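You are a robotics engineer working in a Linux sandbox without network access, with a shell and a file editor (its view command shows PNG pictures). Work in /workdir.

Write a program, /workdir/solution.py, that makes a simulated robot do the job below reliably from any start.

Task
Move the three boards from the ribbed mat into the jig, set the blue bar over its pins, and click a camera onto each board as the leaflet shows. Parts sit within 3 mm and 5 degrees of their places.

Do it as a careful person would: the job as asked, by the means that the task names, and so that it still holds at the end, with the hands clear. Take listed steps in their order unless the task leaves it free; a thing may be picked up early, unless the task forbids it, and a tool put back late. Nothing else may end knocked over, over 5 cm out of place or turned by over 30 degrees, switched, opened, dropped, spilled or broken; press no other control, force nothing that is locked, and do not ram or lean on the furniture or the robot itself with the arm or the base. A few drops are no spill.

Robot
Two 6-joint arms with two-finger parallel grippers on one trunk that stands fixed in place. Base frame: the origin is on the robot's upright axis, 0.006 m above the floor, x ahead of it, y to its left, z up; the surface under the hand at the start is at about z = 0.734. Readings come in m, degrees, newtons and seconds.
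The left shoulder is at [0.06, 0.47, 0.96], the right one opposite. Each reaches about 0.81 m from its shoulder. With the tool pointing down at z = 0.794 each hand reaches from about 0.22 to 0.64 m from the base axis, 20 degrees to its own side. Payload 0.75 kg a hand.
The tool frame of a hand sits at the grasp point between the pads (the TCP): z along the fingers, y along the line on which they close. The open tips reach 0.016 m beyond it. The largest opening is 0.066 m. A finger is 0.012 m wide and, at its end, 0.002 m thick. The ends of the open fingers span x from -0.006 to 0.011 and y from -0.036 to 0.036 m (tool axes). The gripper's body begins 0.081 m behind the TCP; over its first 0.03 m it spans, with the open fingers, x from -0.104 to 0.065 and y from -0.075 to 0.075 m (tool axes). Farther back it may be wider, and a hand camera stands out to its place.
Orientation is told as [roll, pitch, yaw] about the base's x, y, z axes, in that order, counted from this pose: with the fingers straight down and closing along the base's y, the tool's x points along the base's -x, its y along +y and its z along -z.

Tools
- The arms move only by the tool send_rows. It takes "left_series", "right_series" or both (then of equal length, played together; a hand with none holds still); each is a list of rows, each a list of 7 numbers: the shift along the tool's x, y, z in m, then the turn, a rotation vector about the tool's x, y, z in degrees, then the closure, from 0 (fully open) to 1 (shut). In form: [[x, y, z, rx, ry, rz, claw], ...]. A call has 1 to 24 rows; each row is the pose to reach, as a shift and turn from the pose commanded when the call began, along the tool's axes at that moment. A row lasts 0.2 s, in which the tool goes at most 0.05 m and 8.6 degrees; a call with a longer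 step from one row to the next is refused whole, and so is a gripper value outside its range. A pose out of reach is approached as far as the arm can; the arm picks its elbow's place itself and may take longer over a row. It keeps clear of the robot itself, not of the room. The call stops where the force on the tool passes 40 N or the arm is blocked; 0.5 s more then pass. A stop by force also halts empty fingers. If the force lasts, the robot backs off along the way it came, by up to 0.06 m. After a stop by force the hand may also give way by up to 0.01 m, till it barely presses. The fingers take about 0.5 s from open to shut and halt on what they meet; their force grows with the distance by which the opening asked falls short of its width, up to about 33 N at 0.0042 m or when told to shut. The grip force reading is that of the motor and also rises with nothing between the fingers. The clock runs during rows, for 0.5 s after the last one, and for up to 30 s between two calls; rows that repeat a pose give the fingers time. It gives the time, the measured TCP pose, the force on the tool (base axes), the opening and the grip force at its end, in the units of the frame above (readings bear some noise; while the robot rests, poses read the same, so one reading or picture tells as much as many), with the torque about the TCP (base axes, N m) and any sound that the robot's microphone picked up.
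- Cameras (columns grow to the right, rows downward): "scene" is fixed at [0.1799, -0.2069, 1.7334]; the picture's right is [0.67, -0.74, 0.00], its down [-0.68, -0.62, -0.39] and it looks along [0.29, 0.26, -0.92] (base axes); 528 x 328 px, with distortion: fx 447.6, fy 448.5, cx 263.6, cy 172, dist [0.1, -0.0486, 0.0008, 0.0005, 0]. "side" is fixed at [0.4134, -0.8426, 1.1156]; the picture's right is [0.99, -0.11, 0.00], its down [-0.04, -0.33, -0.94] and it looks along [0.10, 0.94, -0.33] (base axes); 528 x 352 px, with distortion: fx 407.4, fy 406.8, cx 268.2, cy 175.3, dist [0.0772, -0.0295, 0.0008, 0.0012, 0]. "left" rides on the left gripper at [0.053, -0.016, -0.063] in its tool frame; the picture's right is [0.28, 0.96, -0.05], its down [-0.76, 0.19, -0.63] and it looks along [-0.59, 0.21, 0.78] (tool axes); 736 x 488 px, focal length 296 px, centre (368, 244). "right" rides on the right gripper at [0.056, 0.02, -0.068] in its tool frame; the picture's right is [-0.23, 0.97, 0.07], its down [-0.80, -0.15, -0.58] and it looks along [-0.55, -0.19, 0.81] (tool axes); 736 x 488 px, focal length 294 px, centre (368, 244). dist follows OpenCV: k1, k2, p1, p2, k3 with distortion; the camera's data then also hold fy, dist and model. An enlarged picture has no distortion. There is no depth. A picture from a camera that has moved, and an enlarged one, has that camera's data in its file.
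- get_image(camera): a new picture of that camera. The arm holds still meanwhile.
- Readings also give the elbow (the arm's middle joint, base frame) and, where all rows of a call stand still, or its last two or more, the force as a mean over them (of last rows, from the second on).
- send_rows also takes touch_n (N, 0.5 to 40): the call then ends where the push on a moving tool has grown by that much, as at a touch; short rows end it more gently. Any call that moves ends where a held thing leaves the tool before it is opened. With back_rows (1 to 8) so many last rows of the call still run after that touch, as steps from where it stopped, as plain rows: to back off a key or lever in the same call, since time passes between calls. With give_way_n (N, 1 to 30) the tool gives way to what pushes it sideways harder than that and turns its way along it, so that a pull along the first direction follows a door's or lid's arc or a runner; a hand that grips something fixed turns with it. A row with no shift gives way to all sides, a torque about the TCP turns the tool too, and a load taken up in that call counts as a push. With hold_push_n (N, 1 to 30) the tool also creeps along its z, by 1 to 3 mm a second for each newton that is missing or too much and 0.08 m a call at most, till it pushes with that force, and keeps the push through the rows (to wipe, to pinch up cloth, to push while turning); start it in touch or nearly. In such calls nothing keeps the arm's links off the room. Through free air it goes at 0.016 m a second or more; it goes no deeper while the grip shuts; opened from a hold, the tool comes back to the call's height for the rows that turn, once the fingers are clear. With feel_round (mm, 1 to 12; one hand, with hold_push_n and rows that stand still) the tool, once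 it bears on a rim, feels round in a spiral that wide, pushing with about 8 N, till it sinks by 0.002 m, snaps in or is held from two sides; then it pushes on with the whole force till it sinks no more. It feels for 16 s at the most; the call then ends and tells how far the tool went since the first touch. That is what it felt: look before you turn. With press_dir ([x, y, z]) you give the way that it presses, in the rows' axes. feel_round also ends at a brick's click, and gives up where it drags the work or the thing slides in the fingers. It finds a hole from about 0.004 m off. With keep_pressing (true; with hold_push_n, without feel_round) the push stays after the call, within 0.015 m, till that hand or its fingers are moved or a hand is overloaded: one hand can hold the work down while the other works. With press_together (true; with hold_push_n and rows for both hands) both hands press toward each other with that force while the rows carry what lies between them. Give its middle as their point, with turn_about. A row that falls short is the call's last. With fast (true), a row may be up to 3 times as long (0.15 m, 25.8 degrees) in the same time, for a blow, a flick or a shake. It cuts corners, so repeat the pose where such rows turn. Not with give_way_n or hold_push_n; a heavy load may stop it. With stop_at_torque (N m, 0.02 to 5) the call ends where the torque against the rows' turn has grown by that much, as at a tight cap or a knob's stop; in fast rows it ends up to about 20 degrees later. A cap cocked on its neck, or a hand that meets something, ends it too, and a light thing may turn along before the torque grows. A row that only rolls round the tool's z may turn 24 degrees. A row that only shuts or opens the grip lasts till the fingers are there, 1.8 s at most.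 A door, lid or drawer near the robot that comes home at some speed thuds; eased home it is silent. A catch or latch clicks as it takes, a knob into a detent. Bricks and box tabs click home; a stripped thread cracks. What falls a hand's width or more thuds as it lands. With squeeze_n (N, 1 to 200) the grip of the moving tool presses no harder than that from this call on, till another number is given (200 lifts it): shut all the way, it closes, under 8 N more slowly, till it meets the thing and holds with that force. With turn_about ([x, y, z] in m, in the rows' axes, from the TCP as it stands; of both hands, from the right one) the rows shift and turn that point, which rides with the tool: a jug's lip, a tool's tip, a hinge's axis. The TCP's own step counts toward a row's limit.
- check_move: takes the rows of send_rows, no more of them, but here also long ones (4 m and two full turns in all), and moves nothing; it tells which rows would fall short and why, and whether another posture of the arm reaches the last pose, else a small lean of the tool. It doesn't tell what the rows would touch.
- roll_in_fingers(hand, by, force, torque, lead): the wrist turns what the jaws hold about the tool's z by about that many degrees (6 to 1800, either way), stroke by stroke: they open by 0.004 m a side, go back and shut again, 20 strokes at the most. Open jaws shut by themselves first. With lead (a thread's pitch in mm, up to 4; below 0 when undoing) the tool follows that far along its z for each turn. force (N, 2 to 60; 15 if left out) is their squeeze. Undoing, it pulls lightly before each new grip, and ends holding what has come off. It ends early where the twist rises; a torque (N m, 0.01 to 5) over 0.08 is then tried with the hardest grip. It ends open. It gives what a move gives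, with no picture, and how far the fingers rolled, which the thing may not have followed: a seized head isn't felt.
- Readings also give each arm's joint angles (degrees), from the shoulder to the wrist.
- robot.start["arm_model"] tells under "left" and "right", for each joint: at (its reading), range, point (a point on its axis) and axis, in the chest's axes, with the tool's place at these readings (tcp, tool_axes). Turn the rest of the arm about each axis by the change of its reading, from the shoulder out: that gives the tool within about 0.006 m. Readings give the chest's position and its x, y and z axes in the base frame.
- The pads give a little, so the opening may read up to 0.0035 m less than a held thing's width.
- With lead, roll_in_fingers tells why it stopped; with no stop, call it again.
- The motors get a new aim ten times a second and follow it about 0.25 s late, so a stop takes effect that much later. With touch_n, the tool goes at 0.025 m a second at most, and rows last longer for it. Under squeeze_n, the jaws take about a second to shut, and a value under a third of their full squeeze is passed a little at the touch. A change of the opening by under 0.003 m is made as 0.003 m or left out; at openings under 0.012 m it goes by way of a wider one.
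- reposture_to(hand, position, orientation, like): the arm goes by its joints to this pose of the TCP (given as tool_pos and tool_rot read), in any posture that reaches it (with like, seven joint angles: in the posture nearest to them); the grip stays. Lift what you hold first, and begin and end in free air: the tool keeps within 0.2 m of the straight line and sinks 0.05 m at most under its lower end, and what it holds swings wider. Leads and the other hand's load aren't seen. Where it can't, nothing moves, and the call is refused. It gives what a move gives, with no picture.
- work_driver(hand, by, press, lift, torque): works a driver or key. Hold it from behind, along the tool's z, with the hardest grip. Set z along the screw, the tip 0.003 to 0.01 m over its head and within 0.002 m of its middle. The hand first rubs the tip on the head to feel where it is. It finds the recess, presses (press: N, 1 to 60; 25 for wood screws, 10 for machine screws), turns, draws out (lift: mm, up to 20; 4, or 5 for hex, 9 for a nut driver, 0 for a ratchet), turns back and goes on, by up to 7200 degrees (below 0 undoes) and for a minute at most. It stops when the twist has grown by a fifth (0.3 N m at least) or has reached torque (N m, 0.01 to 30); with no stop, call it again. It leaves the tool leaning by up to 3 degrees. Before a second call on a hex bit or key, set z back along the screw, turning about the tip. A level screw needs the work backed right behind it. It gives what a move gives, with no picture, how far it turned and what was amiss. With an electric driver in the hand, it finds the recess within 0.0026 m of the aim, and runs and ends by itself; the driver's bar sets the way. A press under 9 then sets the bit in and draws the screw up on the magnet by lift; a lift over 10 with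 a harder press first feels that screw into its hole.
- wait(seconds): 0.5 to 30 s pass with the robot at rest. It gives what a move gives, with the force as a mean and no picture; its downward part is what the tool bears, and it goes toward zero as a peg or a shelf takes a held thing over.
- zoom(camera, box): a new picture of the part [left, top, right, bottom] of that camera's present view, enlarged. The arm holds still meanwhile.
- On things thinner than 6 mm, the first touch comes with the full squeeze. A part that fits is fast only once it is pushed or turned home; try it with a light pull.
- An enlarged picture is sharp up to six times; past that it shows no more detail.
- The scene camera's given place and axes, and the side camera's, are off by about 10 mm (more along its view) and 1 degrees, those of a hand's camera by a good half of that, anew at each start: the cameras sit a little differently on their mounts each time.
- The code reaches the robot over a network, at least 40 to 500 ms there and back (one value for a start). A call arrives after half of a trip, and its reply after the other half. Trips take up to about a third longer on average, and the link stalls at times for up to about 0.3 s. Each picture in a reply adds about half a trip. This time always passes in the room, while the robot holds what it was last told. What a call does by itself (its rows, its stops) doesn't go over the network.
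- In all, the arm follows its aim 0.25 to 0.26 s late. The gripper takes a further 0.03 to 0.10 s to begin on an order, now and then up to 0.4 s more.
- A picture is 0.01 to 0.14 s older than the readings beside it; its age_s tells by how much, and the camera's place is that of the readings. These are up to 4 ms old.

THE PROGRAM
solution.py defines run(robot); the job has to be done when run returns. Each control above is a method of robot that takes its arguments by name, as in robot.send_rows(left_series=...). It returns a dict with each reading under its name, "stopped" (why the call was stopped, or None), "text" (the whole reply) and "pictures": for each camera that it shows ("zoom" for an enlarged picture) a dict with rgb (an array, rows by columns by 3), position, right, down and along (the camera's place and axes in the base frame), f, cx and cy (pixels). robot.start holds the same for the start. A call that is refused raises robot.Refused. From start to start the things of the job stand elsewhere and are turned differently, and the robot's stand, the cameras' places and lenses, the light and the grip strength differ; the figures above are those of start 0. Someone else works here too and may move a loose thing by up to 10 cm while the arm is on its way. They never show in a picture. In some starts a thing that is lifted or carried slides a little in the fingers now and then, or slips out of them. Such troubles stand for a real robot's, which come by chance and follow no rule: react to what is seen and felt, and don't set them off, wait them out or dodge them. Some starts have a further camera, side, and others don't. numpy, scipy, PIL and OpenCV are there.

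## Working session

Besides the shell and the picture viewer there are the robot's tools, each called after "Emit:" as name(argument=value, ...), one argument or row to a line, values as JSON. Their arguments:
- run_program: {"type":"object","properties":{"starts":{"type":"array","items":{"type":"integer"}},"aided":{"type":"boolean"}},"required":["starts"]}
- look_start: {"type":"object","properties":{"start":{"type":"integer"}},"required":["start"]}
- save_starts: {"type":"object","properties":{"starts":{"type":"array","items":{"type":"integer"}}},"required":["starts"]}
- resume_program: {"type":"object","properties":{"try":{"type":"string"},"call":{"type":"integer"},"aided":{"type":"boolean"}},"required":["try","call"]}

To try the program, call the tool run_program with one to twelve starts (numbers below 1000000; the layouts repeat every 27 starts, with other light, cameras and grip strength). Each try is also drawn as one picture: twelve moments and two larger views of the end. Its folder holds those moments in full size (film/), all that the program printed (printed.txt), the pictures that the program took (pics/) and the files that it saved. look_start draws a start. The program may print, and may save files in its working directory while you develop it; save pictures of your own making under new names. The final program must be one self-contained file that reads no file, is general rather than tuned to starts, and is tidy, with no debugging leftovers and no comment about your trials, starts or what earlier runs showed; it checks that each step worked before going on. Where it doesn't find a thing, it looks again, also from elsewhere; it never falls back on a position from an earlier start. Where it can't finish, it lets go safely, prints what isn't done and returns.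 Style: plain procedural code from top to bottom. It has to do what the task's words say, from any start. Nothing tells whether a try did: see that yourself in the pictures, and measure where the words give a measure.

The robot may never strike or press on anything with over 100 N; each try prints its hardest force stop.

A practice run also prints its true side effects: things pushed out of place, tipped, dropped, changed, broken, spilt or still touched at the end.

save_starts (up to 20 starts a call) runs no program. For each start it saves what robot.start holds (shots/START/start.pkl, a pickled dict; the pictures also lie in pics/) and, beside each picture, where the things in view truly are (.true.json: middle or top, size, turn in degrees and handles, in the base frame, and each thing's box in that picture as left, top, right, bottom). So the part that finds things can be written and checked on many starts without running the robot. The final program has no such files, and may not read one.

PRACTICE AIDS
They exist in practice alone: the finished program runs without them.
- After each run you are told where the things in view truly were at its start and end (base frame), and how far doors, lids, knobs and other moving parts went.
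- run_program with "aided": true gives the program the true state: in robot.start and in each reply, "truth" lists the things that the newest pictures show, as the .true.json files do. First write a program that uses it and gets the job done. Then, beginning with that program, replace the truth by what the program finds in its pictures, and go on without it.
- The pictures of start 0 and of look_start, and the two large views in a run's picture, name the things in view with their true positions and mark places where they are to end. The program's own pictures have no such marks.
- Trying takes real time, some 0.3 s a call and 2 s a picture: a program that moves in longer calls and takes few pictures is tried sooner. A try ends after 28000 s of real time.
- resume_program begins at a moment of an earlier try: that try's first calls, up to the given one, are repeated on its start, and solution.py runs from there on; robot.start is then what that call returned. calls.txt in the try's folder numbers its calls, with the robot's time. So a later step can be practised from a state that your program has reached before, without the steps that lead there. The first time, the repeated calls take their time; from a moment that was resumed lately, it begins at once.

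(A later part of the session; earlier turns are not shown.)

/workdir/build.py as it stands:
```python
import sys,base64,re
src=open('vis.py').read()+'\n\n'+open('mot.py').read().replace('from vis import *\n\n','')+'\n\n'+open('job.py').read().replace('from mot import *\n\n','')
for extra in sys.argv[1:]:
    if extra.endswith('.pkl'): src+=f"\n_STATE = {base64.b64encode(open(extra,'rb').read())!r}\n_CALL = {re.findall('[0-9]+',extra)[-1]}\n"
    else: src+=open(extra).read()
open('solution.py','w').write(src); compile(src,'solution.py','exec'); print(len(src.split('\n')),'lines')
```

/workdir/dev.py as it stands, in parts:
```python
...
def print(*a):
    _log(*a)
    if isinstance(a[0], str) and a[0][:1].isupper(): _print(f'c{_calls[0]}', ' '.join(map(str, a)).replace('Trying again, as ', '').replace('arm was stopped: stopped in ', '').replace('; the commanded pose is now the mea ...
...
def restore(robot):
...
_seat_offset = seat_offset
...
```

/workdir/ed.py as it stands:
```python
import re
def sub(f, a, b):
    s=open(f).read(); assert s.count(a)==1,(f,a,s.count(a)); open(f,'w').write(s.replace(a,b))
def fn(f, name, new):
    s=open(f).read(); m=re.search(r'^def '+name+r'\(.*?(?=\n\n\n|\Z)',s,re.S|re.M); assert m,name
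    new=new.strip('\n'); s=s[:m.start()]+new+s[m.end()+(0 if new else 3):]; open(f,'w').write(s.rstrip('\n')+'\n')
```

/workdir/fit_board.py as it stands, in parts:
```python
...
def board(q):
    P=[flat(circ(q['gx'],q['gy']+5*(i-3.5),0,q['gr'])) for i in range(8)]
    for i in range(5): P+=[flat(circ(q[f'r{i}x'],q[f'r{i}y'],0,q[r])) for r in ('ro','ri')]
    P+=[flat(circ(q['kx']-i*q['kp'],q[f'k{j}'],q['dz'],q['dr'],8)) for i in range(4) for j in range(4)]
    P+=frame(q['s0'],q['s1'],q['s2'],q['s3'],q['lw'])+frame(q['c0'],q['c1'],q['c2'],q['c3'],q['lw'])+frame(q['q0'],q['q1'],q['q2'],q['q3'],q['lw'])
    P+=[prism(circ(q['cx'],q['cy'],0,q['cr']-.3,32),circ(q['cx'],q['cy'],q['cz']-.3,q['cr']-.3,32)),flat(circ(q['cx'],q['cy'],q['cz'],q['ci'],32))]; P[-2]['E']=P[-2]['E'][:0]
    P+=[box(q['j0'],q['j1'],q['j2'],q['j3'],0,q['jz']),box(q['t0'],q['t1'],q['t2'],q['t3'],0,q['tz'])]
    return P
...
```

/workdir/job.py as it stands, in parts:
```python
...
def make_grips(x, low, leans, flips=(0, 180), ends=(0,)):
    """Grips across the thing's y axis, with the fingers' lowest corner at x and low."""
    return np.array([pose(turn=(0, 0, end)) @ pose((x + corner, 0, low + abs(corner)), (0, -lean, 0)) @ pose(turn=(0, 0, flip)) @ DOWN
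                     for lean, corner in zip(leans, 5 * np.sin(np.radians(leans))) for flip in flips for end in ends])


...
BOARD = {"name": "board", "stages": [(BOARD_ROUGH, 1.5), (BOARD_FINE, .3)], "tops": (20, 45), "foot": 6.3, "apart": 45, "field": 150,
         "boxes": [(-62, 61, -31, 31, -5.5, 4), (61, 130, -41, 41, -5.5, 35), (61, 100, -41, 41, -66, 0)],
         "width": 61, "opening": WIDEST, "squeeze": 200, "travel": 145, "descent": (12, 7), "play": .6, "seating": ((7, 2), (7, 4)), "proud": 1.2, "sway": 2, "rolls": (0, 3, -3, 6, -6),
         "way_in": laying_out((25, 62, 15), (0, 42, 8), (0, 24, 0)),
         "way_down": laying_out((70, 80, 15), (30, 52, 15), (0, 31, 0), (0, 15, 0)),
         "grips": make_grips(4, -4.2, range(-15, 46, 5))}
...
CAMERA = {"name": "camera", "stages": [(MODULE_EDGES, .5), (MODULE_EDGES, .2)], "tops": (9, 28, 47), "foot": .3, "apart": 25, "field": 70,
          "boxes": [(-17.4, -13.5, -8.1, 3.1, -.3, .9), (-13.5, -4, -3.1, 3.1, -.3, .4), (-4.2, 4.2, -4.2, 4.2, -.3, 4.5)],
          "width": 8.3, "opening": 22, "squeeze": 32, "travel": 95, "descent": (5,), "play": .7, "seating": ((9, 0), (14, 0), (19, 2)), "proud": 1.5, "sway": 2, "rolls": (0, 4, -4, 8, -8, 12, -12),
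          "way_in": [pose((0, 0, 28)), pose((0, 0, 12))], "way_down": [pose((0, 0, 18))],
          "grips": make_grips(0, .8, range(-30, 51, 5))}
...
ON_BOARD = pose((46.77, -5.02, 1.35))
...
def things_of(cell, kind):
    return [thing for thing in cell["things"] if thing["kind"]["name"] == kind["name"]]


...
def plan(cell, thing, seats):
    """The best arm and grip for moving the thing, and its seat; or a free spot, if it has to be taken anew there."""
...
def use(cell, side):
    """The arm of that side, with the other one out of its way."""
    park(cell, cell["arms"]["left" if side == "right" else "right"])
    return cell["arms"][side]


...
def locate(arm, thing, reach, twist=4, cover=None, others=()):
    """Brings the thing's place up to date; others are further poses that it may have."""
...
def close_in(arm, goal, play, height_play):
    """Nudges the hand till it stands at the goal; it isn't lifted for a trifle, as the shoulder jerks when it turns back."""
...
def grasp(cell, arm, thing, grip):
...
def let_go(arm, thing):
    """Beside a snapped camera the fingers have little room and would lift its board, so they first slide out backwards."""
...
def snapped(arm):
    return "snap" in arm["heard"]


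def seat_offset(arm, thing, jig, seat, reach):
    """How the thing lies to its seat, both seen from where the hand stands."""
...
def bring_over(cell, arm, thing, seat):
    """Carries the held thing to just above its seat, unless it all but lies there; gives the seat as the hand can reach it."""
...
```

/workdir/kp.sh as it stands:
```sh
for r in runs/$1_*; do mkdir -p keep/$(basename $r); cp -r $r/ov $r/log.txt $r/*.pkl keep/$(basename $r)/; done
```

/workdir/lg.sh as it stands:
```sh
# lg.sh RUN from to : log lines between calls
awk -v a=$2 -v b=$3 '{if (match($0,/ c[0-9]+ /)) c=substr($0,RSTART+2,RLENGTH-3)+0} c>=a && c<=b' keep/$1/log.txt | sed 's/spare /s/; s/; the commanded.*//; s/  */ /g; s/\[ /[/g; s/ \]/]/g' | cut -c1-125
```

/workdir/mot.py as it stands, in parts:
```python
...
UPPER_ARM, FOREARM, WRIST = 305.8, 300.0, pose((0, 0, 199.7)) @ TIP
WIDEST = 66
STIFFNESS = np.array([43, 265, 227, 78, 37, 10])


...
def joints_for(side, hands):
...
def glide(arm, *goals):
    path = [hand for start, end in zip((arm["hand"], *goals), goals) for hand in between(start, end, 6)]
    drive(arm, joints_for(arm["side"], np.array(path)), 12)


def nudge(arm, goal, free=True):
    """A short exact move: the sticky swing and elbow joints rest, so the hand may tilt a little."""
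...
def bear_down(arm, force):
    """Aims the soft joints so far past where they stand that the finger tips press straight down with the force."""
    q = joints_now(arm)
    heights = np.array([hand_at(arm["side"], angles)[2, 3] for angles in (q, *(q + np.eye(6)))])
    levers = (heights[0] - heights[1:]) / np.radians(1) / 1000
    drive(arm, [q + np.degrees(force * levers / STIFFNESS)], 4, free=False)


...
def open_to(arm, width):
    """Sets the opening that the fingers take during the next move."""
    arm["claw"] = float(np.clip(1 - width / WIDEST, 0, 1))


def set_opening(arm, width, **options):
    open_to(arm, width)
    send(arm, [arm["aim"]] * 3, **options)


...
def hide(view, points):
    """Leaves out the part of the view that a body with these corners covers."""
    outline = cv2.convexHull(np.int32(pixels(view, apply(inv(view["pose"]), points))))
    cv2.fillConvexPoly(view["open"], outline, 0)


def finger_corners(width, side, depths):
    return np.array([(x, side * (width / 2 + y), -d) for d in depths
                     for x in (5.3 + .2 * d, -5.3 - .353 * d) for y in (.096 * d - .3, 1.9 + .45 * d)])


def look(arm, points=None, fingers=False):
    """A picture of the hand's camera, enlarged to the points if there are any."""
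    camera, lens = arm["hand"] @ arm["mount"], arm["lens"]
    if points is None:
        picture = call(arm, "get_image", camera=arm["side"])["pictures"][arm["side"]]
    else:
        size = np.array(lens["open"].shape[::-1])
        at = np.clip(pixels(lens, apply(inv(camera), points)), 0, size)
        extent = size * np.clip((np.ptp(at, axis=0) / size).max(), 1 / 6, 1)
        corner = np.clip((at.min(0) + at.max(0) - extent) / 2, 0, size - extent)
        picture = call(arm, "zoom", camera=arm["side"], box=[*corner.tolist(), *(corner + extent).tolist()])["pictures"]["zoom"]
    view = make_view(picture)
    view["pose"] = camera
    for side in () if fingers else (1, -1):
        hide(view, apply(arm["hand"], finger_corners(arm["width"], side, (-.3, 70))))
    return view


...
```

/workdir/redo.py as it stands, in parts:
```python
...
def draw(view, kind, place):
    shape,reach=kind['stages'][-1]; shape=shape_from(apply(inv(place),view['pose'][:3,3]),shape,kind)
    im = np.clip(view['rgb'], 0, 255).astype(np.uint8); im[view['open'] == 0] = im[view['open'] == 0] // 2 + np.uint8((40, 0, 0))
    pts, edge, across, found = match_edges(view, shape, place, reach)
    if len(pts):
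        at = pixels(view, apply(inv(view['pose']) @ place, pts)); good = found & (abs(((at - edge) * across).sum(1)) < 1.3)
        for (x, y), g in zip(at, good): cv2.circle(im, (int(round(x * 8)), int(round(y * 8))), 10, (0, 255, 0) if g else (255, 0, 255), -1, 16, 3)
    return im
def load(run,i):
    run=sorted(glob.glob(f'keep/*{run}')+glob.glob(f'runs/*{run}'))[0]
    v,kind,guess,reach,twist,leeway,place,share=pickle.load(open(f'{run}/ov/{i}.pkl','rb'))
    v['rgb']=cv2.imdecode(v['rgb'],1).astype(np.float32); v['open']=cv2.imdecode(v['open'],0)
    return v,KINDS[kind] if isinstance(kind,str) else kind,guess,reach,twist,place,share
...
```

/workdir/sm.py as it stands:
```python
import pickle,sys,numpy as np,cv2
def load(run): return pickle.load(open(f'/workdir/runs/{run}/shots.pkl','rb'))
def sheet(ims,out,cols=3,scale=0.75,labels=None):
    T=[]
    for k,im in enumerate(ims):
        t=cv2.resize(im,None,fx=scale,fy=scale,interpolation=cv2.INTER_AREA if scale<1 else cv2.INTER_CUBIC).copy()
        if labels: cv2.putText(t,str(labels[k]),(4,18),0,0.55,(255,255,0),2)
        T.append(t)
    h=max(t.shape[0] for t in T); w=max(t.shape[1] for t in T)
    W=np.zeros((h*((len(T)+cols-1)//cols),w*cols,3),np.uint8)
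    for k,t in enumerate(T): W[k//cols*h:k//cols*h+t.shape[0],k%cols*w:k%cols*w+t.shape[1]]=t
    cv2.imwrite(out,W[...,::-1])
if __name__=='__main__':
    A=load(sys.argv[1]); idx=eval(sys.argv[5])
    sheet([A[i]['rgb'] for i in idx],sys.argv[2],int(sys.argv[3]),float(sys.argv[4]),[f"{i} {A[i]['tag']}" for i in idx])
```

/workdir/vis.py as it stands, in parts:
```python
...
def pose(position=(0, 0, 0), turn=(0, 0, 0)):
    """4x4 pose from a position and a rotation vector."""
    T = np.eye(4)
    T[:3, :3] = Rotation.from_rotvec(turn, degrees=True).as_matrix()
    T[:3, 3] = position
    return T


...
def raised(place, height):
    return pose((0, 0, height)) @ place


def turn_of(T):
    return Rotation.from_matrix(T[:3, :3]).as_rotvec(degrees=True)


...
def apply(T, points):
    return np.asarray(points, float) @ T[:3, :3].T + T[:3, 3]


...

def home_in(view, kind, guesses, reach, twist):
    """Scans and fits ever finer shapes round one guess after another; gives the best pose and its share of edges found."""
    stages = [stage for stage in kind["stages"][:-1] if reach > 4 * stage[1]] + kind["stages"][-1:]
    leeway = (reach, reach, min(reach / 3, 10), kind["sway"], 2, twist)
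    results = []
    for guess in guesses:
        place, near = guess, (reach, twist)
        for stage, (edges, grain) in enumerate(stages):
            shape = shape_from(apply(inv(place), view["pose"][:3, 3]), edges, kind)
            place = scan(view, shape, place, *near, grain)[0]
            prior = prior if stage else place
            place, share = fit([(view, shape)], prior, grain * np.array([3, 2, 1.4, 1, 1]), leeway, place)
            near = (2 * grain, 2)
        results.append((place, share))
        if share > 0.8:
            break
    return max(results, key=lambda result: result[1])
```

View /workdir/v/a.png

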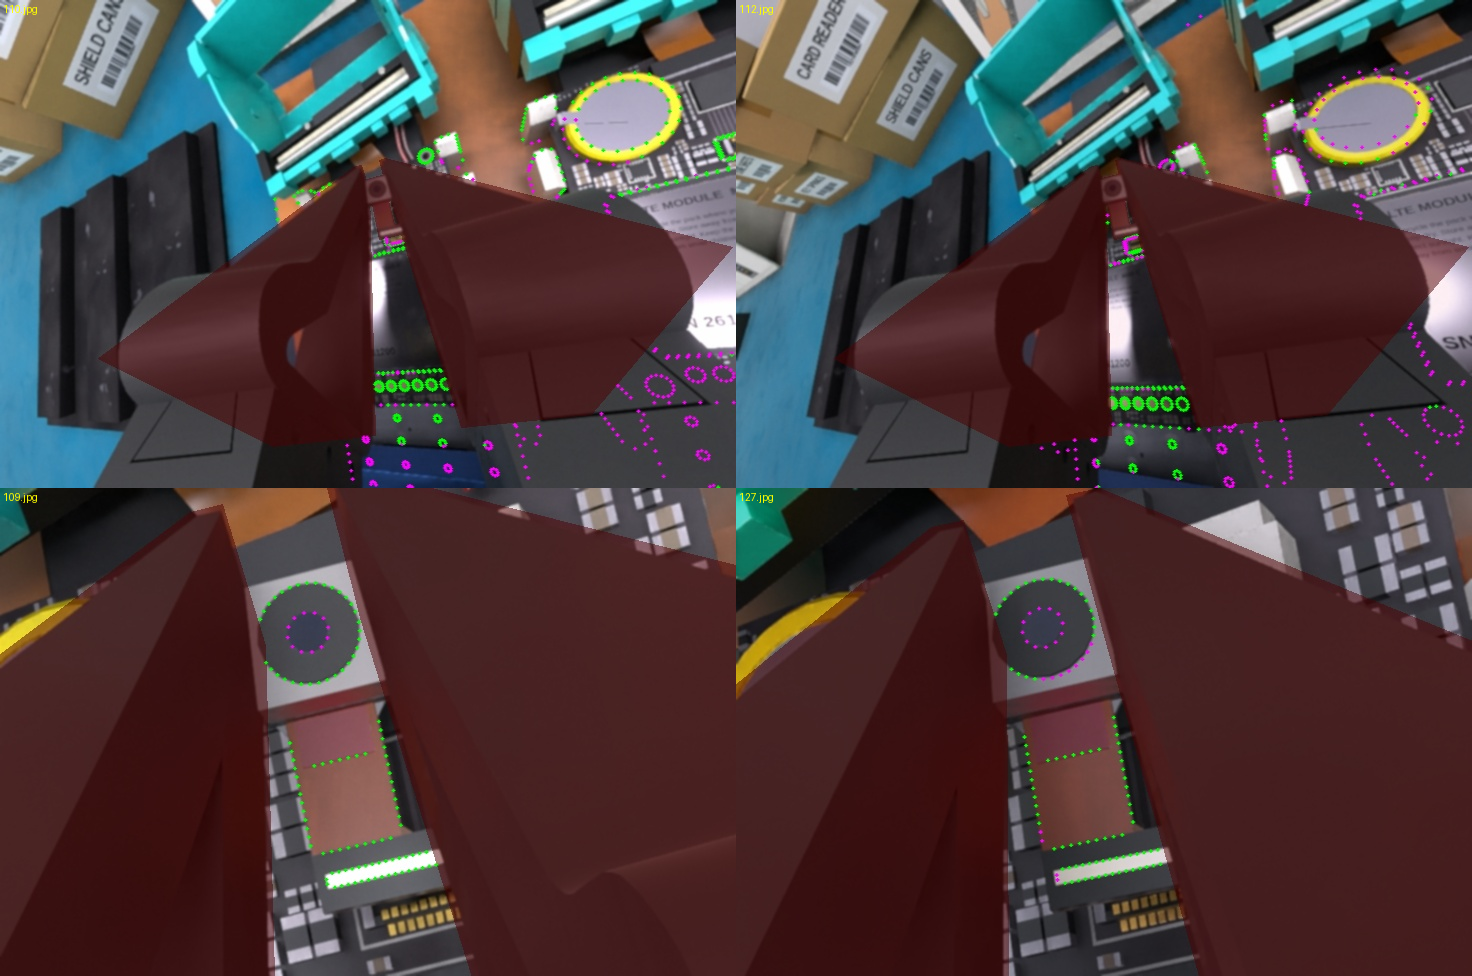

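```bash
cd /workdir && cat > t.py <<'E'
from redo import *
ims=[]
for run,i,st,side,w in (('035_start24',110,308,'left',7.3),('035_start15',128,389,'right',7.3),('035_start20',71,194,'right',60),('035_start20',67,194,'right',60)):
    v,kind,guess,reach,twist,place,share=load(run,i); S=pickle.load(open(f'keep/{run}/state{st}.pkl','rb'))
    side=[t['side'] for t in S['things'] if 'grip' in t][0]
    hand=v['pose']@inv(S['arms'][side]['mount']); v['open'][:]=1
    for s in (1,-1):
        hide(v,apply(hand,finger_corners(w,s,(-.3,70))))
        hide(v,apply(hand,[(x,s*(w/2+y),-d) for x,d in ((-26,53),(8,60),(20,75),(-26,75)) for y in (5,42)]))
    ims.append(draw(v,kind,place)); print(side)
sheet(ims,'v/a.png',2,.8)
E
python t.py
```

```text
right
right
right
right
```

View /workdir/v/a.png

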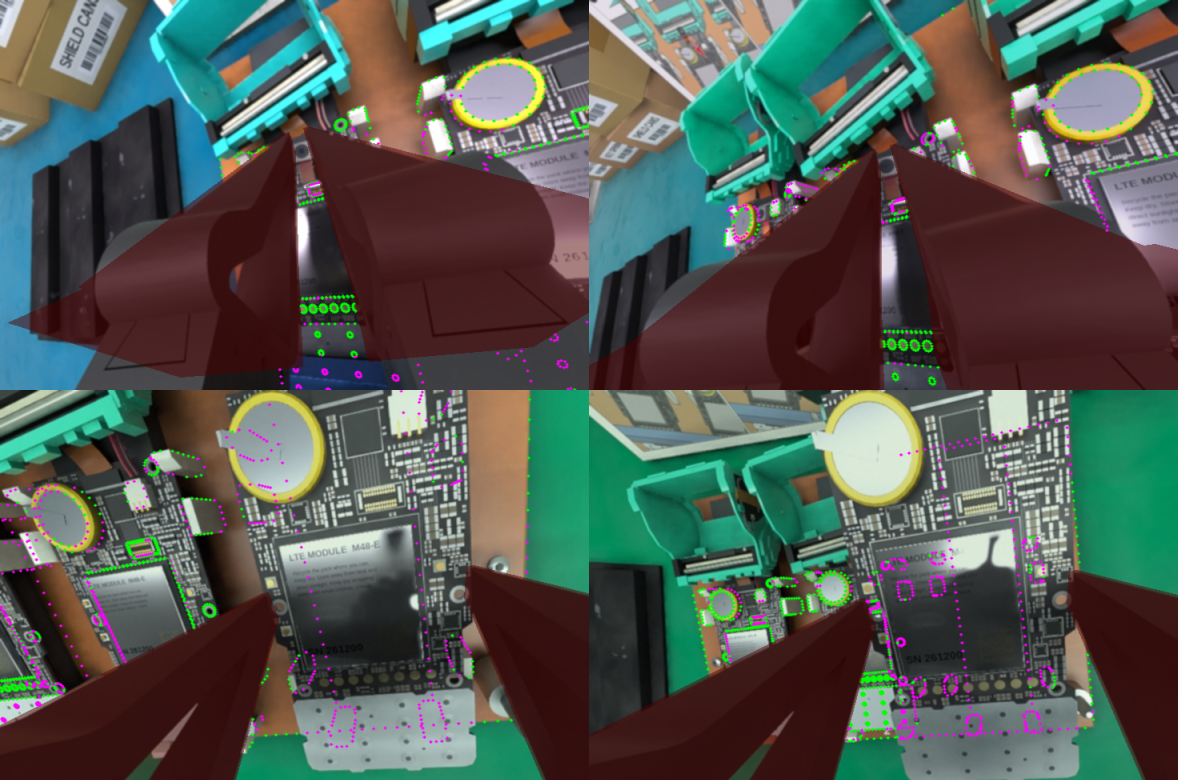

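```bash
cd /workdir && python - <<'E'
from ed import *
sub('mot.py','''finger_corners(arm["width"], side, (-.3, 70))))
''','''finger_corners(arm["width"], side, (-.3, 70))))
        hide(view, apply(arm["hand"], (CARRIER + (0, arm["width"] / 2, 0)) * (1, side, 1)))
''')
sub('mot.py','WIDEST = 66\n','''WIDEST = 66
CARRIER = np.array([(x, y, -depth) for x, depth, outer in ((-26, 53, 30), (8, 62, 30), (10, 85, 48), (-26, 100, 48)) for y in (5, outer)])
''')
sub('vis.py','if reach > 4 * stage[1]]','if reach > COARSE * stage[1]]')
sub('vis.py','def home_in(','COARSE = 4\ndef home_in(')
E
cat > t.py <<'E'
from redo import *
import vis,re
for run in ('035_start20','035_start12','035_start6','035_start13'):
    out=[]
    for l in open(f'keep/{run}/log.txt'):
        m=re.match(r'  #(\d+) c\d+ jig \S+ r(8|6) ',l)
        if m:
            v,kind,guess,reach,twist,place,share=load(run,int(m[1])); vis.COARSE=1.9
            p,q=home_in(v,kind,guess,reach,twist); out.append(f'{m[1]}:{share*100:.0f}>{q*100:.0f}')
    print(run,*out)
E
python t.py
```

```text
035_start20 21:63>63 23:65>65 31:67>66 45:70>69 47:67>67 55:72>72 69:71>71 71:43>74 75:71>71 77:41>75 81:69>70 83:43>75 92:72>72 94:42>74 98:71>71 100:41>75 104:70>71 106:42>75 115:69>69 117:42>75 121:70>70 123:43>74 127:70>70 129:43>75
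035_start12 20:71>71 22:70>70 30:71>72 44:61>62 46:61>61 54:63>63 68:59>59 70:67>67 78:63>63 87:69>69 89:69>69 97:76>75 110:65>66 112:66>66 116:58>58 125:57>57 127:54>54 131:56>56 140:47>47 142:51>52 146:55>55
035_start6 28:76>73 30:63>64 38:67>67 52:72>72 54:66>66 62:69>70 76:63>62 78:72>73 86:70>69 95:73>73 97:73>72 105:79>79 118:67>67 120:65>66 124:67>67 133:60>60 135:58>58 139:59>59 153:52>52 155:52>52 159:60>60
035_start13 15:66>66 17:71>71 25:71>71 39:82>82 41:73>73 49:75>75 66:76>76 68:70>70 76:73>73 85:81>81 87:81>80 95:82>82 113:71>71 115:72>72 119:72>72 128:75>75 130:72>72 140:75>76 142:71>71 146:70>70 155:58>58 157:61>61 161:61>61
```

```bash
cd /workdir && python - <<'E'
from ed import *
sub('vis.py','COARSE = 4\n',''); sub('vis.py','COARSE','2.5')
E
grep '== state' keep/035_start12/log.txt | tail -7 | tr '\n' ' '
cat > x.py <<'E'

PLUG = pose((-15.45, -2.5, 0))
def attempt(cell, arm, thing, seat, goal, forces=(9, 15)):
    jig = cell['jig']
    glide(arm, raised(arm['hand'], 6), raised(jig['place'] @ goal @ thing['grip'], 12)); seat_offset(arm, thing, jig, seat, 8)
    for _ in range(2):
        close_in(arm, raised(jig['place'] @ goal @ thing['grip'], 5), .5, 2); _seat_offset(arm, thing, jig, seat, 2)
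    nudge(arm, raised(jig['place'] @ goal @ thing['grip'], -.5), free=False)
    d = inv(PLUG) @ _seat_offset(arm, thing, jig, seat, 2) @ PLUG
    for f in forces:
        if not snapped(arm): bear_down(arm, f)
    e = inv(PLUG) @ _seat_offset(arm, thing, jig, seat, 2) @ PLUG
    print('X', d[:3, 3], turn_of(d), snapped(arm), e[:3, 3], turn_of(e), arm['reply'][arm['side'] + '_contact_force'][2])
    bear_down(arm, 0)
    return snapped(arm)
def finish(cell, arm, thing, seat):
    let_go(arm, thing); set_opening(arm, WIDEST); thing['place'] = cell['jig']['place'] @ seat
    locate(arm, thing, 8, 25)
    e = inv(PLUG) @ _seat_offset(arm, thing, cell['jig'], seat, 6) @ PLUG; print('Free', e[:3, 3], turn_of(e)); thing['seat'] = seat
def fetch(cell, seat):
    way, thing = min(((plan(cell, t, [seat]), t) for t in things_of(cell, CAMERA) if 'seat' not in t), key=lambda p: p[0]['cost'])
    arm = use(cell, way['side']); arm['heard'] = ''; grasp(cell, arm, thing, way['grip']); return arm, thing
def _run(robot):
    cell = restore(robot); jig = cell['jig']
    seats = [b['seat'] @ ON_BOARD for b in sorted(things_of(cell, BOARD), key=lambda board: -board["seat"][1, 3])]
    thing = [t for t in cell['things'] if 'grip' in t][0]; arm = cell['arms'][thing['side']]
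    bring_over(cell, arm, thing, seats[0])
    for yaw in (25, 20, 15, 11, 8, 5, 0):
        if attempt(cell, arm, thing, seats[0], seats[0] @ PLUG @ pose(turn=(0, 0, yaw)) @ inv(PLUG)): break
    finish(cell, arm, thing, seats[0])
    arm, thing = fetch(cell, seats[1]); bring_over(cell, arm, thing, seats[1])
    attempt(cell, arm, thing, seats[1], seats[1] @ pose((0, 0, 1), (12, 0, 0)), (2,)); arm['heard'] = 'snap'
    finish(cell, arm, thing, seats[1]); arm['heard'] = ''
    g = PLUG @ pose(turn=(0, 0, 35)) @ make_grips(.6, .9, [40], (180,))[0]
    glide(arm, raised(thing['place'] @ g, 30)); locate(arm, thing, 15, 10); open_to(arm, 22)
    glide(arm, raised(thing['place'] @ g, 12)); locate(arm, thing, 6)
    close_in(arm, raised(thing['place'] @ g, 7), 1, 2); locate(arm, thing, 2); set_opening(arm, 0)
    close_in(arm, raised(thing['place'] @ g, 3), .5, 2); nudge(arm, raised(thing['place'] @ g, -1), free=False)
    for f in (5, 9, 14, 19):
        if not snapped(arm): bear_down(arm, f); print('Tamp', f, (inv(thing['place'] @ PLUG) @ arm['hand'] @ inv(g) @ PLUG)[:3, 3], snapped(arm))
    bear_down(arm, 0); glide(arm, raised(arm['hand'], 30)); set_opening(arm, WIDEST)
    e = inv(PLUG) @ _seat_offset(arm, thing, jig, seats[1], 16) @ PLUG; print('Free', e[:3, 3], turn_of(e))
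    arm, thing = fetch(cell, seats[2]); bring_over(cell, arm, thing, seats[2])
    for dx in (3.5, -3.5, 2.5, -2.5, 1.7, -1.7, 1, -1, 0):
        if attempt(cell, arm, thing, seats[2], seats[2] @ pose((dx, 0, 0))): break
    finish(cell, arm, thing, seats[2])
E
```

```text
== state 251 set_in cpu 30 == state 287 camera cpu 39 == state 299 set_in cpu 40 == state 322 camera cpu 44 == state 334 set_in cpu 45 == state 358 camera cpu 49 == state 370 set_in cpu 49 
```

```bash
cd /workdir && python build.py dev.py keep/035_start12/state299.pkl x.py
```

```text
1211 lines
```

Emit:
resume_program(
  try="035_start12",
  call=299,
)

```text
start 12: the program ran to its end; ended at 868 s after 121 calls; force stops 0; side effects: cam module d is still touched; picture: runs/036_start12/film.png
truly, at the start (base frame, m): terminal board middle [0.528, 0.283, 0.763], turned 75.0 degrees; terminal board middle [0.546, 0.175, 0.763], turned 81.0 degrees; terminal board middle [0.539, 0.096, 0.763], turned 82.0 degrees; hold-down bar middle [0.348, 0.104, 0.752], turned 75.0 degrees; scanner camera module middle [0.522, -0.377, 0.761], turned -121.0 degrees; scanner camera module middle [0.496, -0.42, 0.761], turned -110.0 degrees; scanner camera module middle [0.57, -0.408, 0.761], turned -134.0 degrees; scanner camera module middle [0.543, -0.446, 0.761], turned -118.0 degrees; third receipt printer middle [0.444, 0.11, 0.768], turned to -12.9 degrees (shut 0.0, open 40.0); second receipt printer middle [0.452, 0.191, 0.768], turned to -12.9 degrees (shut 0.0, open 40.0); module rest middle [0.534, -0.412, 0.751], turned -124.0 degrees; first receipt printer middle [0.435, 0.309, 0.768], turned to -12.9 degrees (shut 0.0, open 40.0); ribbed foam mat middle [0.568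, 0.179, 0.751], turned -84.0 degrees; camera leaflet middle [0.765, -0.224, 0.877], turned -98.0 degrees; carton of sim holders middle [0.728, -0.54, 0.881], turned -109.0 degrees
truly, at the end (base frame, m): terminal board middle [0.519, -0.061, 0.767], turned -98.0 degrees; terminal board middle [0.506, -0.153, 0.767], turned -98.0 degrees; terminal board middle [0.494, -0.244, 0.767], turned -98.0 degrees; hold-down bar middle [0.458, -0.147, 0.777], turned 82.0 degrees; scanner camera module middle [0.522, -0.377, 0.761], turned -121.0 degrees; scanner camera module middle [0.496, -0.42, 0.761], turned -110.0 degrees; scanner camera module middle [0.57, -0.408, 0.761], turned -134.0 degrees; scanner camera module middle [0.558, -0.073, 0.773], turned -83.0 degrees; first receipt printer middle [0.612, -0.076, 0.78], turned to -0.0 degrees (shut 0.0, open 40.0); second receipt printer middle [0.599, -0.168, 0.78], turned to -0.0 degrees (shut 0.0, open 40.0); third receipt printer middle [0.588, -0.257, 0.78], turned to -0.0 degrees (shut 0.0, open 40.0); camera leaflet middle [0.765, -0.224, 0.877], turned -98.0 degrees; ribbed foam mat middle [0.569, 0.178, 0.751], turned -84.0 degrees; carton of card readers middle [0.824, 0.135, 0.826], turned -102.0 degrees; carton of shield cans middle [0.824, 0.139, 0.771], turned -97.0 degrees; module rest middle [0.534, -0.412, 0.751], turned -124.0 degrees
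truly, parts that move: third receipt printer turns from 0 (shut) to 40 (open) degrees: -12.9 at the start, -85 to 0.7 on the way, -0 at the end; second receipt printer turns from 0 (shut) to 40 (open) degrees: -12.9 at the start, -85 to 0.6 on the way, -0 at the end; first receipt printer turns from 0 (shut) to 40 (open) degrees: -12.9 at the start, -85 to 0.2 on the way, -0 at the end
c335 X [0.7 1.  3.9] [ 0.6 -1.1 25.1] False [ 0.1 -0.5 -0.4] [  3.  -10.1  24.9] 14.2
c368 X [0.8 1.7 3.9] [ 2.1  0.9 20.3] False [0.  0.8 2.7] [ 2.9 -1.  20. ] 16.3
'] @ goal @ thing['grip'], 5), .5, 2); _seat_offset(arm, thing, jig, seat, 2)
    ~~~~~~~~^^^^^^^^^^^^^^^^^^^^^^^^^^^^^^^^^^^^^^^^^^^^^^^^^^^^^^^^^^^^
  File "solution.py", line 796, in close_in
    raise Mishap("the hand did not get to its goal")
<run_path>.Mishap: the hand did not get to its goal

real 234 cpu 11
```

```bash
cd /workdir && sh kp.sh 036 2>/dev/null; sh lg.sh 036_start12 368 425 | grep -v '#' | sed 's/ s\[.*\] F/ F/; s/ w.*//; s/nudge //' | cut -c1-80
```

```text
X [0.8 1.7 3.9] [2.1 0.9 20.3] False [0. 0.8 2.7] [2.9 -1. 20.] 16.3
attempt camera [-1.3 3.8 11.9] [0.1 -0.2 15.3]
 c373 [-0.3 0.2 -6.9] miss [1.3 0.3 0.3] F[0.6, 0.7, 0.3]
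 c374 [-1.3 -0.3 -0.3] miss [-1.3 -1. -3.1] F[-3.5, -2.3, 1.3]
 c376 [1.3 1. 3.1] miss [0.9 1.1 2.3] F[3.3, 4.0, -2.2]
 c378 [-0.9 -1.1 -2.3] miss [-0.7 -1. -0.] F[-3.4, -2.6, 0.5]
 c379 [0.7 1. 0.] miss [-0.9 -1. -1.1] F[-3.8, -2.9, 1.2]
 c380 [0.9 1. 0.] miss [-0.2 -0.1 -1.5] F[2.4, 1.7, 0.1]
 c382 [0.2 0.1 2.6] miss [1. 1. 2.5] F[6.1, 6.0, -2.4]
 c384 [-1. -1. -2.5] miss [-2.5 -2. -3.8] F[-3.9, -3.0, 0.9]
 c386 [2.5 2. 3.8] miss [1.3 1. 1.7] F[5.9, 5.2, -2.0]
 c388 [-1.3 -1. -1.7] miss [-1.2 -1.5 -2.2] F[-2.8, -3.6, -0.4]
 c390 [1.2 1.5 2.2] miss [-0.1 -2.5 -0.1] F[-0.8, -0.6, -1.9]
 c392 [0.1 2.5 0.] miss [0.3 -2.1 -2.5] F[-4.0, -4.2, 0.8]
 c394 [-0.3 2.1 2.6] miss [0.3 -0.7 -0.2] F[-0.9, -0.6, -1.8]
 c397 [0.4 1.6 0.7] miss [-0.4 -2.5 -3.] F[-5.0, -4.5, 1.0]
 c399 [0.4 2.5 3.] miss [1.6 -1.2 0.2] F[1.2, 0.4, -2.0]
 c401 [-1.6 1.2 -0.2] miss [0.8 -1.2 -1.9] F[-3.2, -2.6, 0.3]
 c402 [-0.8 1.2 0.] miss [0.8 -1.8 -2.2] F[0.5, -1.0, 0.6]
 c404 [-0.8 1.8 4.2] miss [1.5 1.3 3.] F[5.4, 5.6, -1.3]
 c406 [-1.5 -1.3 -3.] miss [-0.2 0.8 -1.1] F[1.8, 1.2, 0.7]
 c407 [0.2 -0.8 0.] miss [-0.3 -3.7 -2.5] F[-5.2, -4.5, 0.8]
 c409 [0.3 3.7 3.6] miss [-0. 0.8 1.2] F[1.8, 1.4, -2.5]
 c411 [0. -0.8 -1.2] miss [-1.5 -1.2 -2.] F[-5.8, -5.3, 0.9]
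 c413 [1.5 1.2 2.] miss [1.1 1.1 3.2] F[6.6, 5.1, -0.9]
 c415 [-1.1 -1.1 -3.2] miss [-2.3 -1.3 -3.9] F[-1.8, -1.3, 1.5]
 c417 [2.3 1.3 3.9] miss [1.7 -0.7 1.7] F[4.8, 4.4, -0.3]
 c419 [-1.7 0.7 -1.7] miss [0.1 -2.2 -1.2] F[-3.7, -3.7, 0.9]
 c420 [-0.1 2.2 0.] miss [0.1 -1.7 -3.] F[2.4, 1.0, 0.5]
Traceback (most recent call last):
 File "solution.py", line 1127, in run
 try: _run(_Robot(robot))
 ~~~~^^^^^^^^^^^^^^^
 File "solution.py", line 1193, in _run
 if attempt(cell, arm, thing, seats[0], seats[0] @ PLUG @ pose(turn=(0, 0, yaw))
 ~~~~~~~^^^^^^^^^^^^^^^^^^^^^^^^^^^^^^^^^^^^^^^^^^^^^^^^^^^^^^^^^^^^^^^^^^^^^^^^
 File "solution.py", line 1171, in attempt
 close_in(arm, raised(jig['place'] @ goal @ thing['grip'], 5), .5, 2); _seat_off
 ~~~~~~~~^^^^^^^^^^^^^^^^^^^^^^^^^^^^^^^^^^^^^^^^^^^^^^^^^^^^^^^^^^^^
 File "solution.py", line 796, in close_in
 raise Mishap("the hand did not get to its goal")
<run_path>.Mishap: the hand did not get to its goal
```

```bash
cd /workdir && cat > t.py <<'E'
import pickle,glob,numpy as np
from job import *
np.set_printoptions(suppress=True,precision=2,linewidth=200)
A=[]
for r in sorted(glob.glob('keep/03[256]*')):
    M=pickle.load(open(r+'/moves.pkl','rb'))
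    for side in ('left','right'):
        rows=[];prev=None
        for m in M:
            if m['side']!=side: continue
            W=np.vstack([m['q0'],m['want']]); way=np.sign(W[-1]-W[-2])
            if m['step']==1 and m['free'] and prev is not None:
                e=m['q1']-m['want'][-1]; da=joints_for(side,np.array([m['aim0'],m['aim1']])); 
                if abs(e[1])<.6: rows.append([way[1],prev[1],*e,*(da[1]-da[0]),*way,*(da[1]-m['q1']),*m['q1']])
            prev=way
        R=np.array(rows)
        if len(R)>12:
            f=lambda k:f'{R[k,3].mean():.2f}±{R[k,3].std():.2f}({k.sum()})' if k.any() else '-'
            print(r[5:],side[0],'down,down',f((R[:,0]>0)&(R[:,1]>0)),'up>down',f((R[:,0]>0)&(R[:,1]<0)),'down>up',f((R[:,0]<0)&(R[:,1]>0)),'wrist over',(R[:,5:8]*R[:,17:20]).mean(0),'sd',R[:,2:8].std(0)); A.append(R)
pickle.dump(A,open('v/A.pkl','wb'))
E
python t.py
```

```text
032_start13 l down,down 0.02±0.13(17) up>down 0.01±0.00(1) down>up 0.13±0.05(3) wrist over [-0.01  0.06  0.02] sd [0.03 0.13 0.17 0.16 0.21 0.17]
032_start13 r down,down 0.06±0.16(24) up>down -0.12±0.08(3) down>up 0.04±0.06(5) wrist over [-0.17 -0.13 -0.04] sd [0.05 0.15 0.15 0.42 0.27 0.34]
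032_start14 r down,down 0.03±0.20(40) up>down -0.23±0.18(2) down>up 0.07±0.11(7) wrist over [-0.21 -0.07 -0.07] sd [0.15 0.2  0.21 0.61 0.27 0.4 ]
032_start15 l down,down 0.01±0.13(18) up>down - down>up 0.18±0.09(2) wrist over [-0.04 -0.02 -0.06] sd [0.03 0.14 0.2  0.12 0.21 0.15]
032_start24 l down,down 0.12±0.16(14) up>down -0.04±0.07(6) down>up 0.04±0.13(6) wrist over [-0.05 -0.02 -0.08] sd [0.04 0.16 0.32 0.17 0.35 0.25]
032_start26 l down,down 0.06±0.10(12) up>down 0.15±0.00(1) down>up -0.01±0.15(3) wrist over [-0.22  0.03 -0.12] sd [0.02 0.11 0.22 0.46 0.21 0.36]
032_start26 r down,down 0.03±0.16(30) up>down -0.15±0.00(1) down>up 0.08±0.06(3) wrist over [-0.07 -0.02 -0.02] sd [0.03 0.16 0.18 0.19 0.27 0.21]
032_start3 l down,down 0.04±0.20(12) up>down -0.11±0.02(2) down>up 0.13±0.14(4) wrist over [-0.03  0.01  0.07] sd [0.03 0.19 0.24 0.22 0.33 0.23]
032_start3 r down,down 0.01±0.14(16) up>down -0.04±0.00(1) down>up 0.06±0.04(2) wrist over [-0.05  0.05 -0.1 ] sd [0.03 0.13 0.24 0.17 0.32 0.18]
035_start12 l down,down 0.02±0.11(8) up>down 0.10±0.09(2) down>up -0.05±0.15(3) wrist over [-0.03 -0.   -0.01] sd [0.02 0.13 0.1  0.1  0.26 0.12]
035_start12 r down,down 0.01±0.11(35) up>down -0.08±0.00(1) down>up 0.05±0.06(3) wrist over [-0.09 -0.   -0.11] sd [0.03 0.11 0.13 0.2  0.22 0.24]
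035_start13 l down,down 0.06±0.17(18) up>down -0.13±0.11(4) down>up 0.09±0.18(5) wrist over [-0.02  0.04  0.04] sd [0.03 0.18 0.25 0.18 0.3  0.26]
035_start13 r down,down -0.02±0.17(42) up>down -0.01±0.08(5) down>up 0.08±0.22(5) wrist over [-0.06 -0.07 -0.01] sd [0.04 0.17 0.24 0.33 0.24 0.28]
035_start15 l down,down -0.02±0.12(33) up>down -0.10±0.01(3) down>up 0.12±0.07(4) wrist over [-0.1   0.06 -0.07] sd [0.02 0.12 0.14 0.2  0.23 0.23]
035_start15 r down,down -0.21±0.20(89) up>down -0.12±0.15(6) down>up -0.08±0.16(5) wrist over [-0.12  0.02 -0.03] sd [0.13 0.2  0.24 0.57 0.22 0.53]
035_start24 r down,down -0.04±0.20(35) up>down 0.02±0.13(4) down>up -0.13±0.09(7) wrist over [ 0.05 -0.01  0.04] sd [0.04 0.18 0.32 0.46 0.28 0.5 ]
035_start3 l down,down 0.06±0.13(11) up>down 0.01±0.00(1) down>up 0.09±0.07(2) wrist over [-0.08 -0.04 -0.11] sd [0.06 0.12 0.21 0.24 0.21 0.27]
035_start6 l down,down 0.01±0.19(10) up>down -0.37±0.03(2) down>up 0.26±0.01(2) wrist over [-0.04 -0.08  0.01] sd [0.02 0.24 0.31 0.17 0.32 0.11]
035_start6 r down,down 0.04±0.12(38) up>down 0.04±0.18(9) down>up -0.08±0.15(12) wrist over [-0.01  0.05  0.03] sd [0.02 0.14 0.21 0.16 0.26 0.2 ]
035_start8 r down,down 0.02±0.21(21) up>down 0.08±0.09(3) down>up 0.05±0.18(5) wrist over [-0.07  0.01 -0.03] sd [0.02 0.19 0.29 0.15 0.34 0.13]
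036_start12 r down,down 0.04±0.19(18) up>down -0.08±0.12(15) down>up -0.01±0.21(12) wrist over [-0.06 -0.03 -0.04] sd [0.06 0.19 0.43 0.19 0.3  0.18]
```

```bash
cd /workdir && cat > t1.py <<'E'
import pickle,numpy as np
np.set_printoptions(suppress=True,precision=2,linewidth=200)
A=pickle.load(open('v/A.pkl','rb'))
R=A[-1]
print('way prev | err6 | d_aim | aim-q')
for r in R[-27:]: print(r[:1],r[2:8],r[8:14],r[20:26])
R=np.vstack(A[:-1])
for a,b in ((1,1),(1,-1),(-1,1),(-1,-1)):
    k=(R[:,0]==a)&(R[:,1]==b); print(a,b,k.sum(),R[k,2:8].mean(0),R[k,2:8].std(0))
E
python t1.py
```

```text
way prev | err6 | d_aim | aim-q
[-1.] [-0.01  0.12 -0.07 -0.16  0.2  -0.02] [ 0.01 -2.01  0.42 -0.07 -0.44 -0.21] [ 0.01 -2.59 -0.33  0.07 -0.41 -0.07]
[1.] [ 0.   -0.04  0.13  0.01 -0.26  0.01] [-0.01  1.94 -0.07  0.12 -0.08  0.1 ] [-0.01 -0.64 -0.53 -0.03 -0.    0.02]
[1.] [-0.03 -0.05  0.11 -0.12 -0.4  -0.07] [-0.26  0.57  0.57  0.25 -0.64  0.33] [ 0.02 -0.6  -0.57  0.05  0.22  0.27]
[1.] [ 0.01  0.36 -0.28  0.04  0.43  0.07] [-0.03 -0.01  0.11  0.11  0.13  0.  ] [-0.02 -1.   -0.17 -0.07 -0.39  0.16]
[-1.] [-0.02 -0.25  0.1   0.1  -0.29  0.11] [ 0.01 -1.87 -0.28 -0.09 -0.02 -0.33] [ 0.01 -2.36 -0.56 -0.2   0.1  -0.19]
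[1.] [ 0.04 -0.4   0.82 -0.2  -0.28  0.24] [-0.02  1.89  0.1   0.03  0.11 -0.05] [-0.05 -0.27 -1.27  0.07  0.27 -0.35]
[1.] [-0.01  0.16 -0.18  0.02  0.4   0.02] [ 0.04 -0.25  0.71 -0.04 -0.63  0.11] [ 0.   -0.71 -0.39 -0.03 -0.43 -0.21]
[1.] [ 0.01 -0.09  0.46 -0.04 -0.42 -0.04] [-0.01  0.14 -0.18  0.03 -0.08 -0.03] [-0.02 -0.51 -1.03  0.02  0.28 -0.15]
[-1.] [-0.   -0.24  0.06  0.02 -0.25 -0.18] [ 0.01 -2.17  0.46 -0.06 -0.03  0.37] [-0.01 -2.19 -0.63 -0.05  0.33  0.29]
[1.] [ 0.01 -0.04  0.72  0.01  0.05  0.15] [-0.    1.9   0.06  0.01  0.03  0.06] [-0.02 -0.45 -1.29 -0.04  0.11  0.02]
[-1.] [ 0.    0.45 -1.21 -0.    0.6  -0.21] [ 0.01 -2.19  0.64 -0.1  -0.67 -0.12] [-0.01 -2.79  0.56 -0.06 -0.56  0.11]
[1.] [ 0.01 -0.21  0.81 -0.13 -0.27  0.12] [ 0.    2.3  -0.98  0.12  0.85 -0.03] [-0.02 -0.41 -1.24  0.13  0.23 -0.06]
[-1.] [-0.14 -0.08  0.13 -0.05  0.35  0.02] [ 0.01 -2.19  0.71 -0.03 -0.64  0.14] [ 0.13 -2.34 -0.66  0.09 -0.41  0.04]
[1.] [-0.15 -0.14  0.69 -0.08 -0.43  0.03] [-0.14  1.84  0.13  0.45 -0.23 -0.43] [ 0.14 -0.4  -1.22  0.13  0.27 -0.21]
[1.] [-0.08  0.05  0.28 -0.2   0.07  0.06] [-0.1   2.33 -1.05  0.37  0.43  0.06] [ 0.07 -0.73 -0.62  0.22 -0.4  -0.13]
[-1.] [-0.19  0.16 -0.35  0.04  0.15 -0.17] [-0.08 -2.09  0.28  0.31 -0.24 -0.2 ] [ 0.18 -2.7   0.01  0.04 -0.5  -0.01]
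[1.] [-0.11  0.11  0.06 -0.06 -0.17  0.01] [-0.19  2.   -0.35  0.59  0.31 -0.28] [ 0.1  -0.84 -0.4   0.13 -0.13 -0.13]
[1.] [-0.12  0.14  0.05 -0.18 -0.08  0.08] [-0.11  0.11  0.06  0.35 -0.26 -0.13] [ 0.11 -0.9  -0.4   0.27 -0.27 -0.21]
[-1.] [-0.04 -0.09 -0.32  0.12 -0.09 -0.1 ] [-0.12 -2.18  0.05  0.43  0.24 -0.22] [ 0.03 -2.57 -0.02  0.02 -0.13 -0.05]
[1.] [-0.03 -0.06  0.33  0.29 -0.44 -0.07] [-0.04  2.04 -0.32  0.09  0.27  0.12] [ 0.02 -0.72 -0.67 -0.19  0.25  0.13]
[1.] [-0.18 -0.39  1.18 -0.2  -0.39  0.1 ] [-0.03 -0.01  0.33 -0.05 -0.21  0.12] [ 0.17 -0.37 -1.52  0.16  0.33  0.08]
[-1.] [ 0.02  0.04 -0.31  0.13  0.2  -0.21] [-0.18 -2.46  0.96  0.64 -0.82 -0.47] [-0.03 -2.54 -0.25 -0.05 -0.24  0.06]
[1.] [-0.01 -0.07  0.46  0.06  0.02 -0.01] [ 0.02  2.   -0.31 -0.15  0.28  0.36] [ 0.   -0.58 -1.02 -0.08 -0.03  0.22]
[1.] [0.02 0.08 0.5  0.09 0.01 0.17] [ 0.    1.67  0.69 -0.03 -0.28  0.11] [-0.03 -0.51 -1.17 -0.13  0.24  0.06]
[-1.] [-0.15  0.26 -0.83  0.05  0.53 -0.14] [ 0.02 -2.11  0.49 -0.11 -0.5  -0.26] [ 0.14 -2.57  0.15 -0.11 -0.39  0.02]
[1.] [-0.06 -0.1   0.41 -0.32 -0.04  0.15] [-0.15  2.15 -0.72  0.56  0.59 -0.29] [ 0.05 -0.44 -0.98  0.3   0.12 -0.22]
[1.] [-0.07 -0.02  0.58 -0.17 -0.42  0.16] [-0.06 -0.04  0.41  0.26 -0.52 -0.07] [ 0.06 -0.48 -1.14  0.25  0.42 -0.28]
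1 1 523 [-0.01 -0.02  0.01 -0.09 -0.02  0.04] [0.08 0.19 0.22 0.38 0.25 0.33]
1 -1 57 [-0.   -0.05  0.14 -0.05 -0.16  0.04] [0.08 0.15 0.22 0.27 0.28 0.28]
-1 1 88 [-0.    0.03 -0.14  0.02  0.05 -0.  ] [0.07 0.16 0.26 0.19 0.28 0.21]
-1 -1 11 [-0.02 -0.04 -0.1   0.1  -0.13 -0.06] [0.08 0.13 0.25 0.24 0.21 0.34]
```

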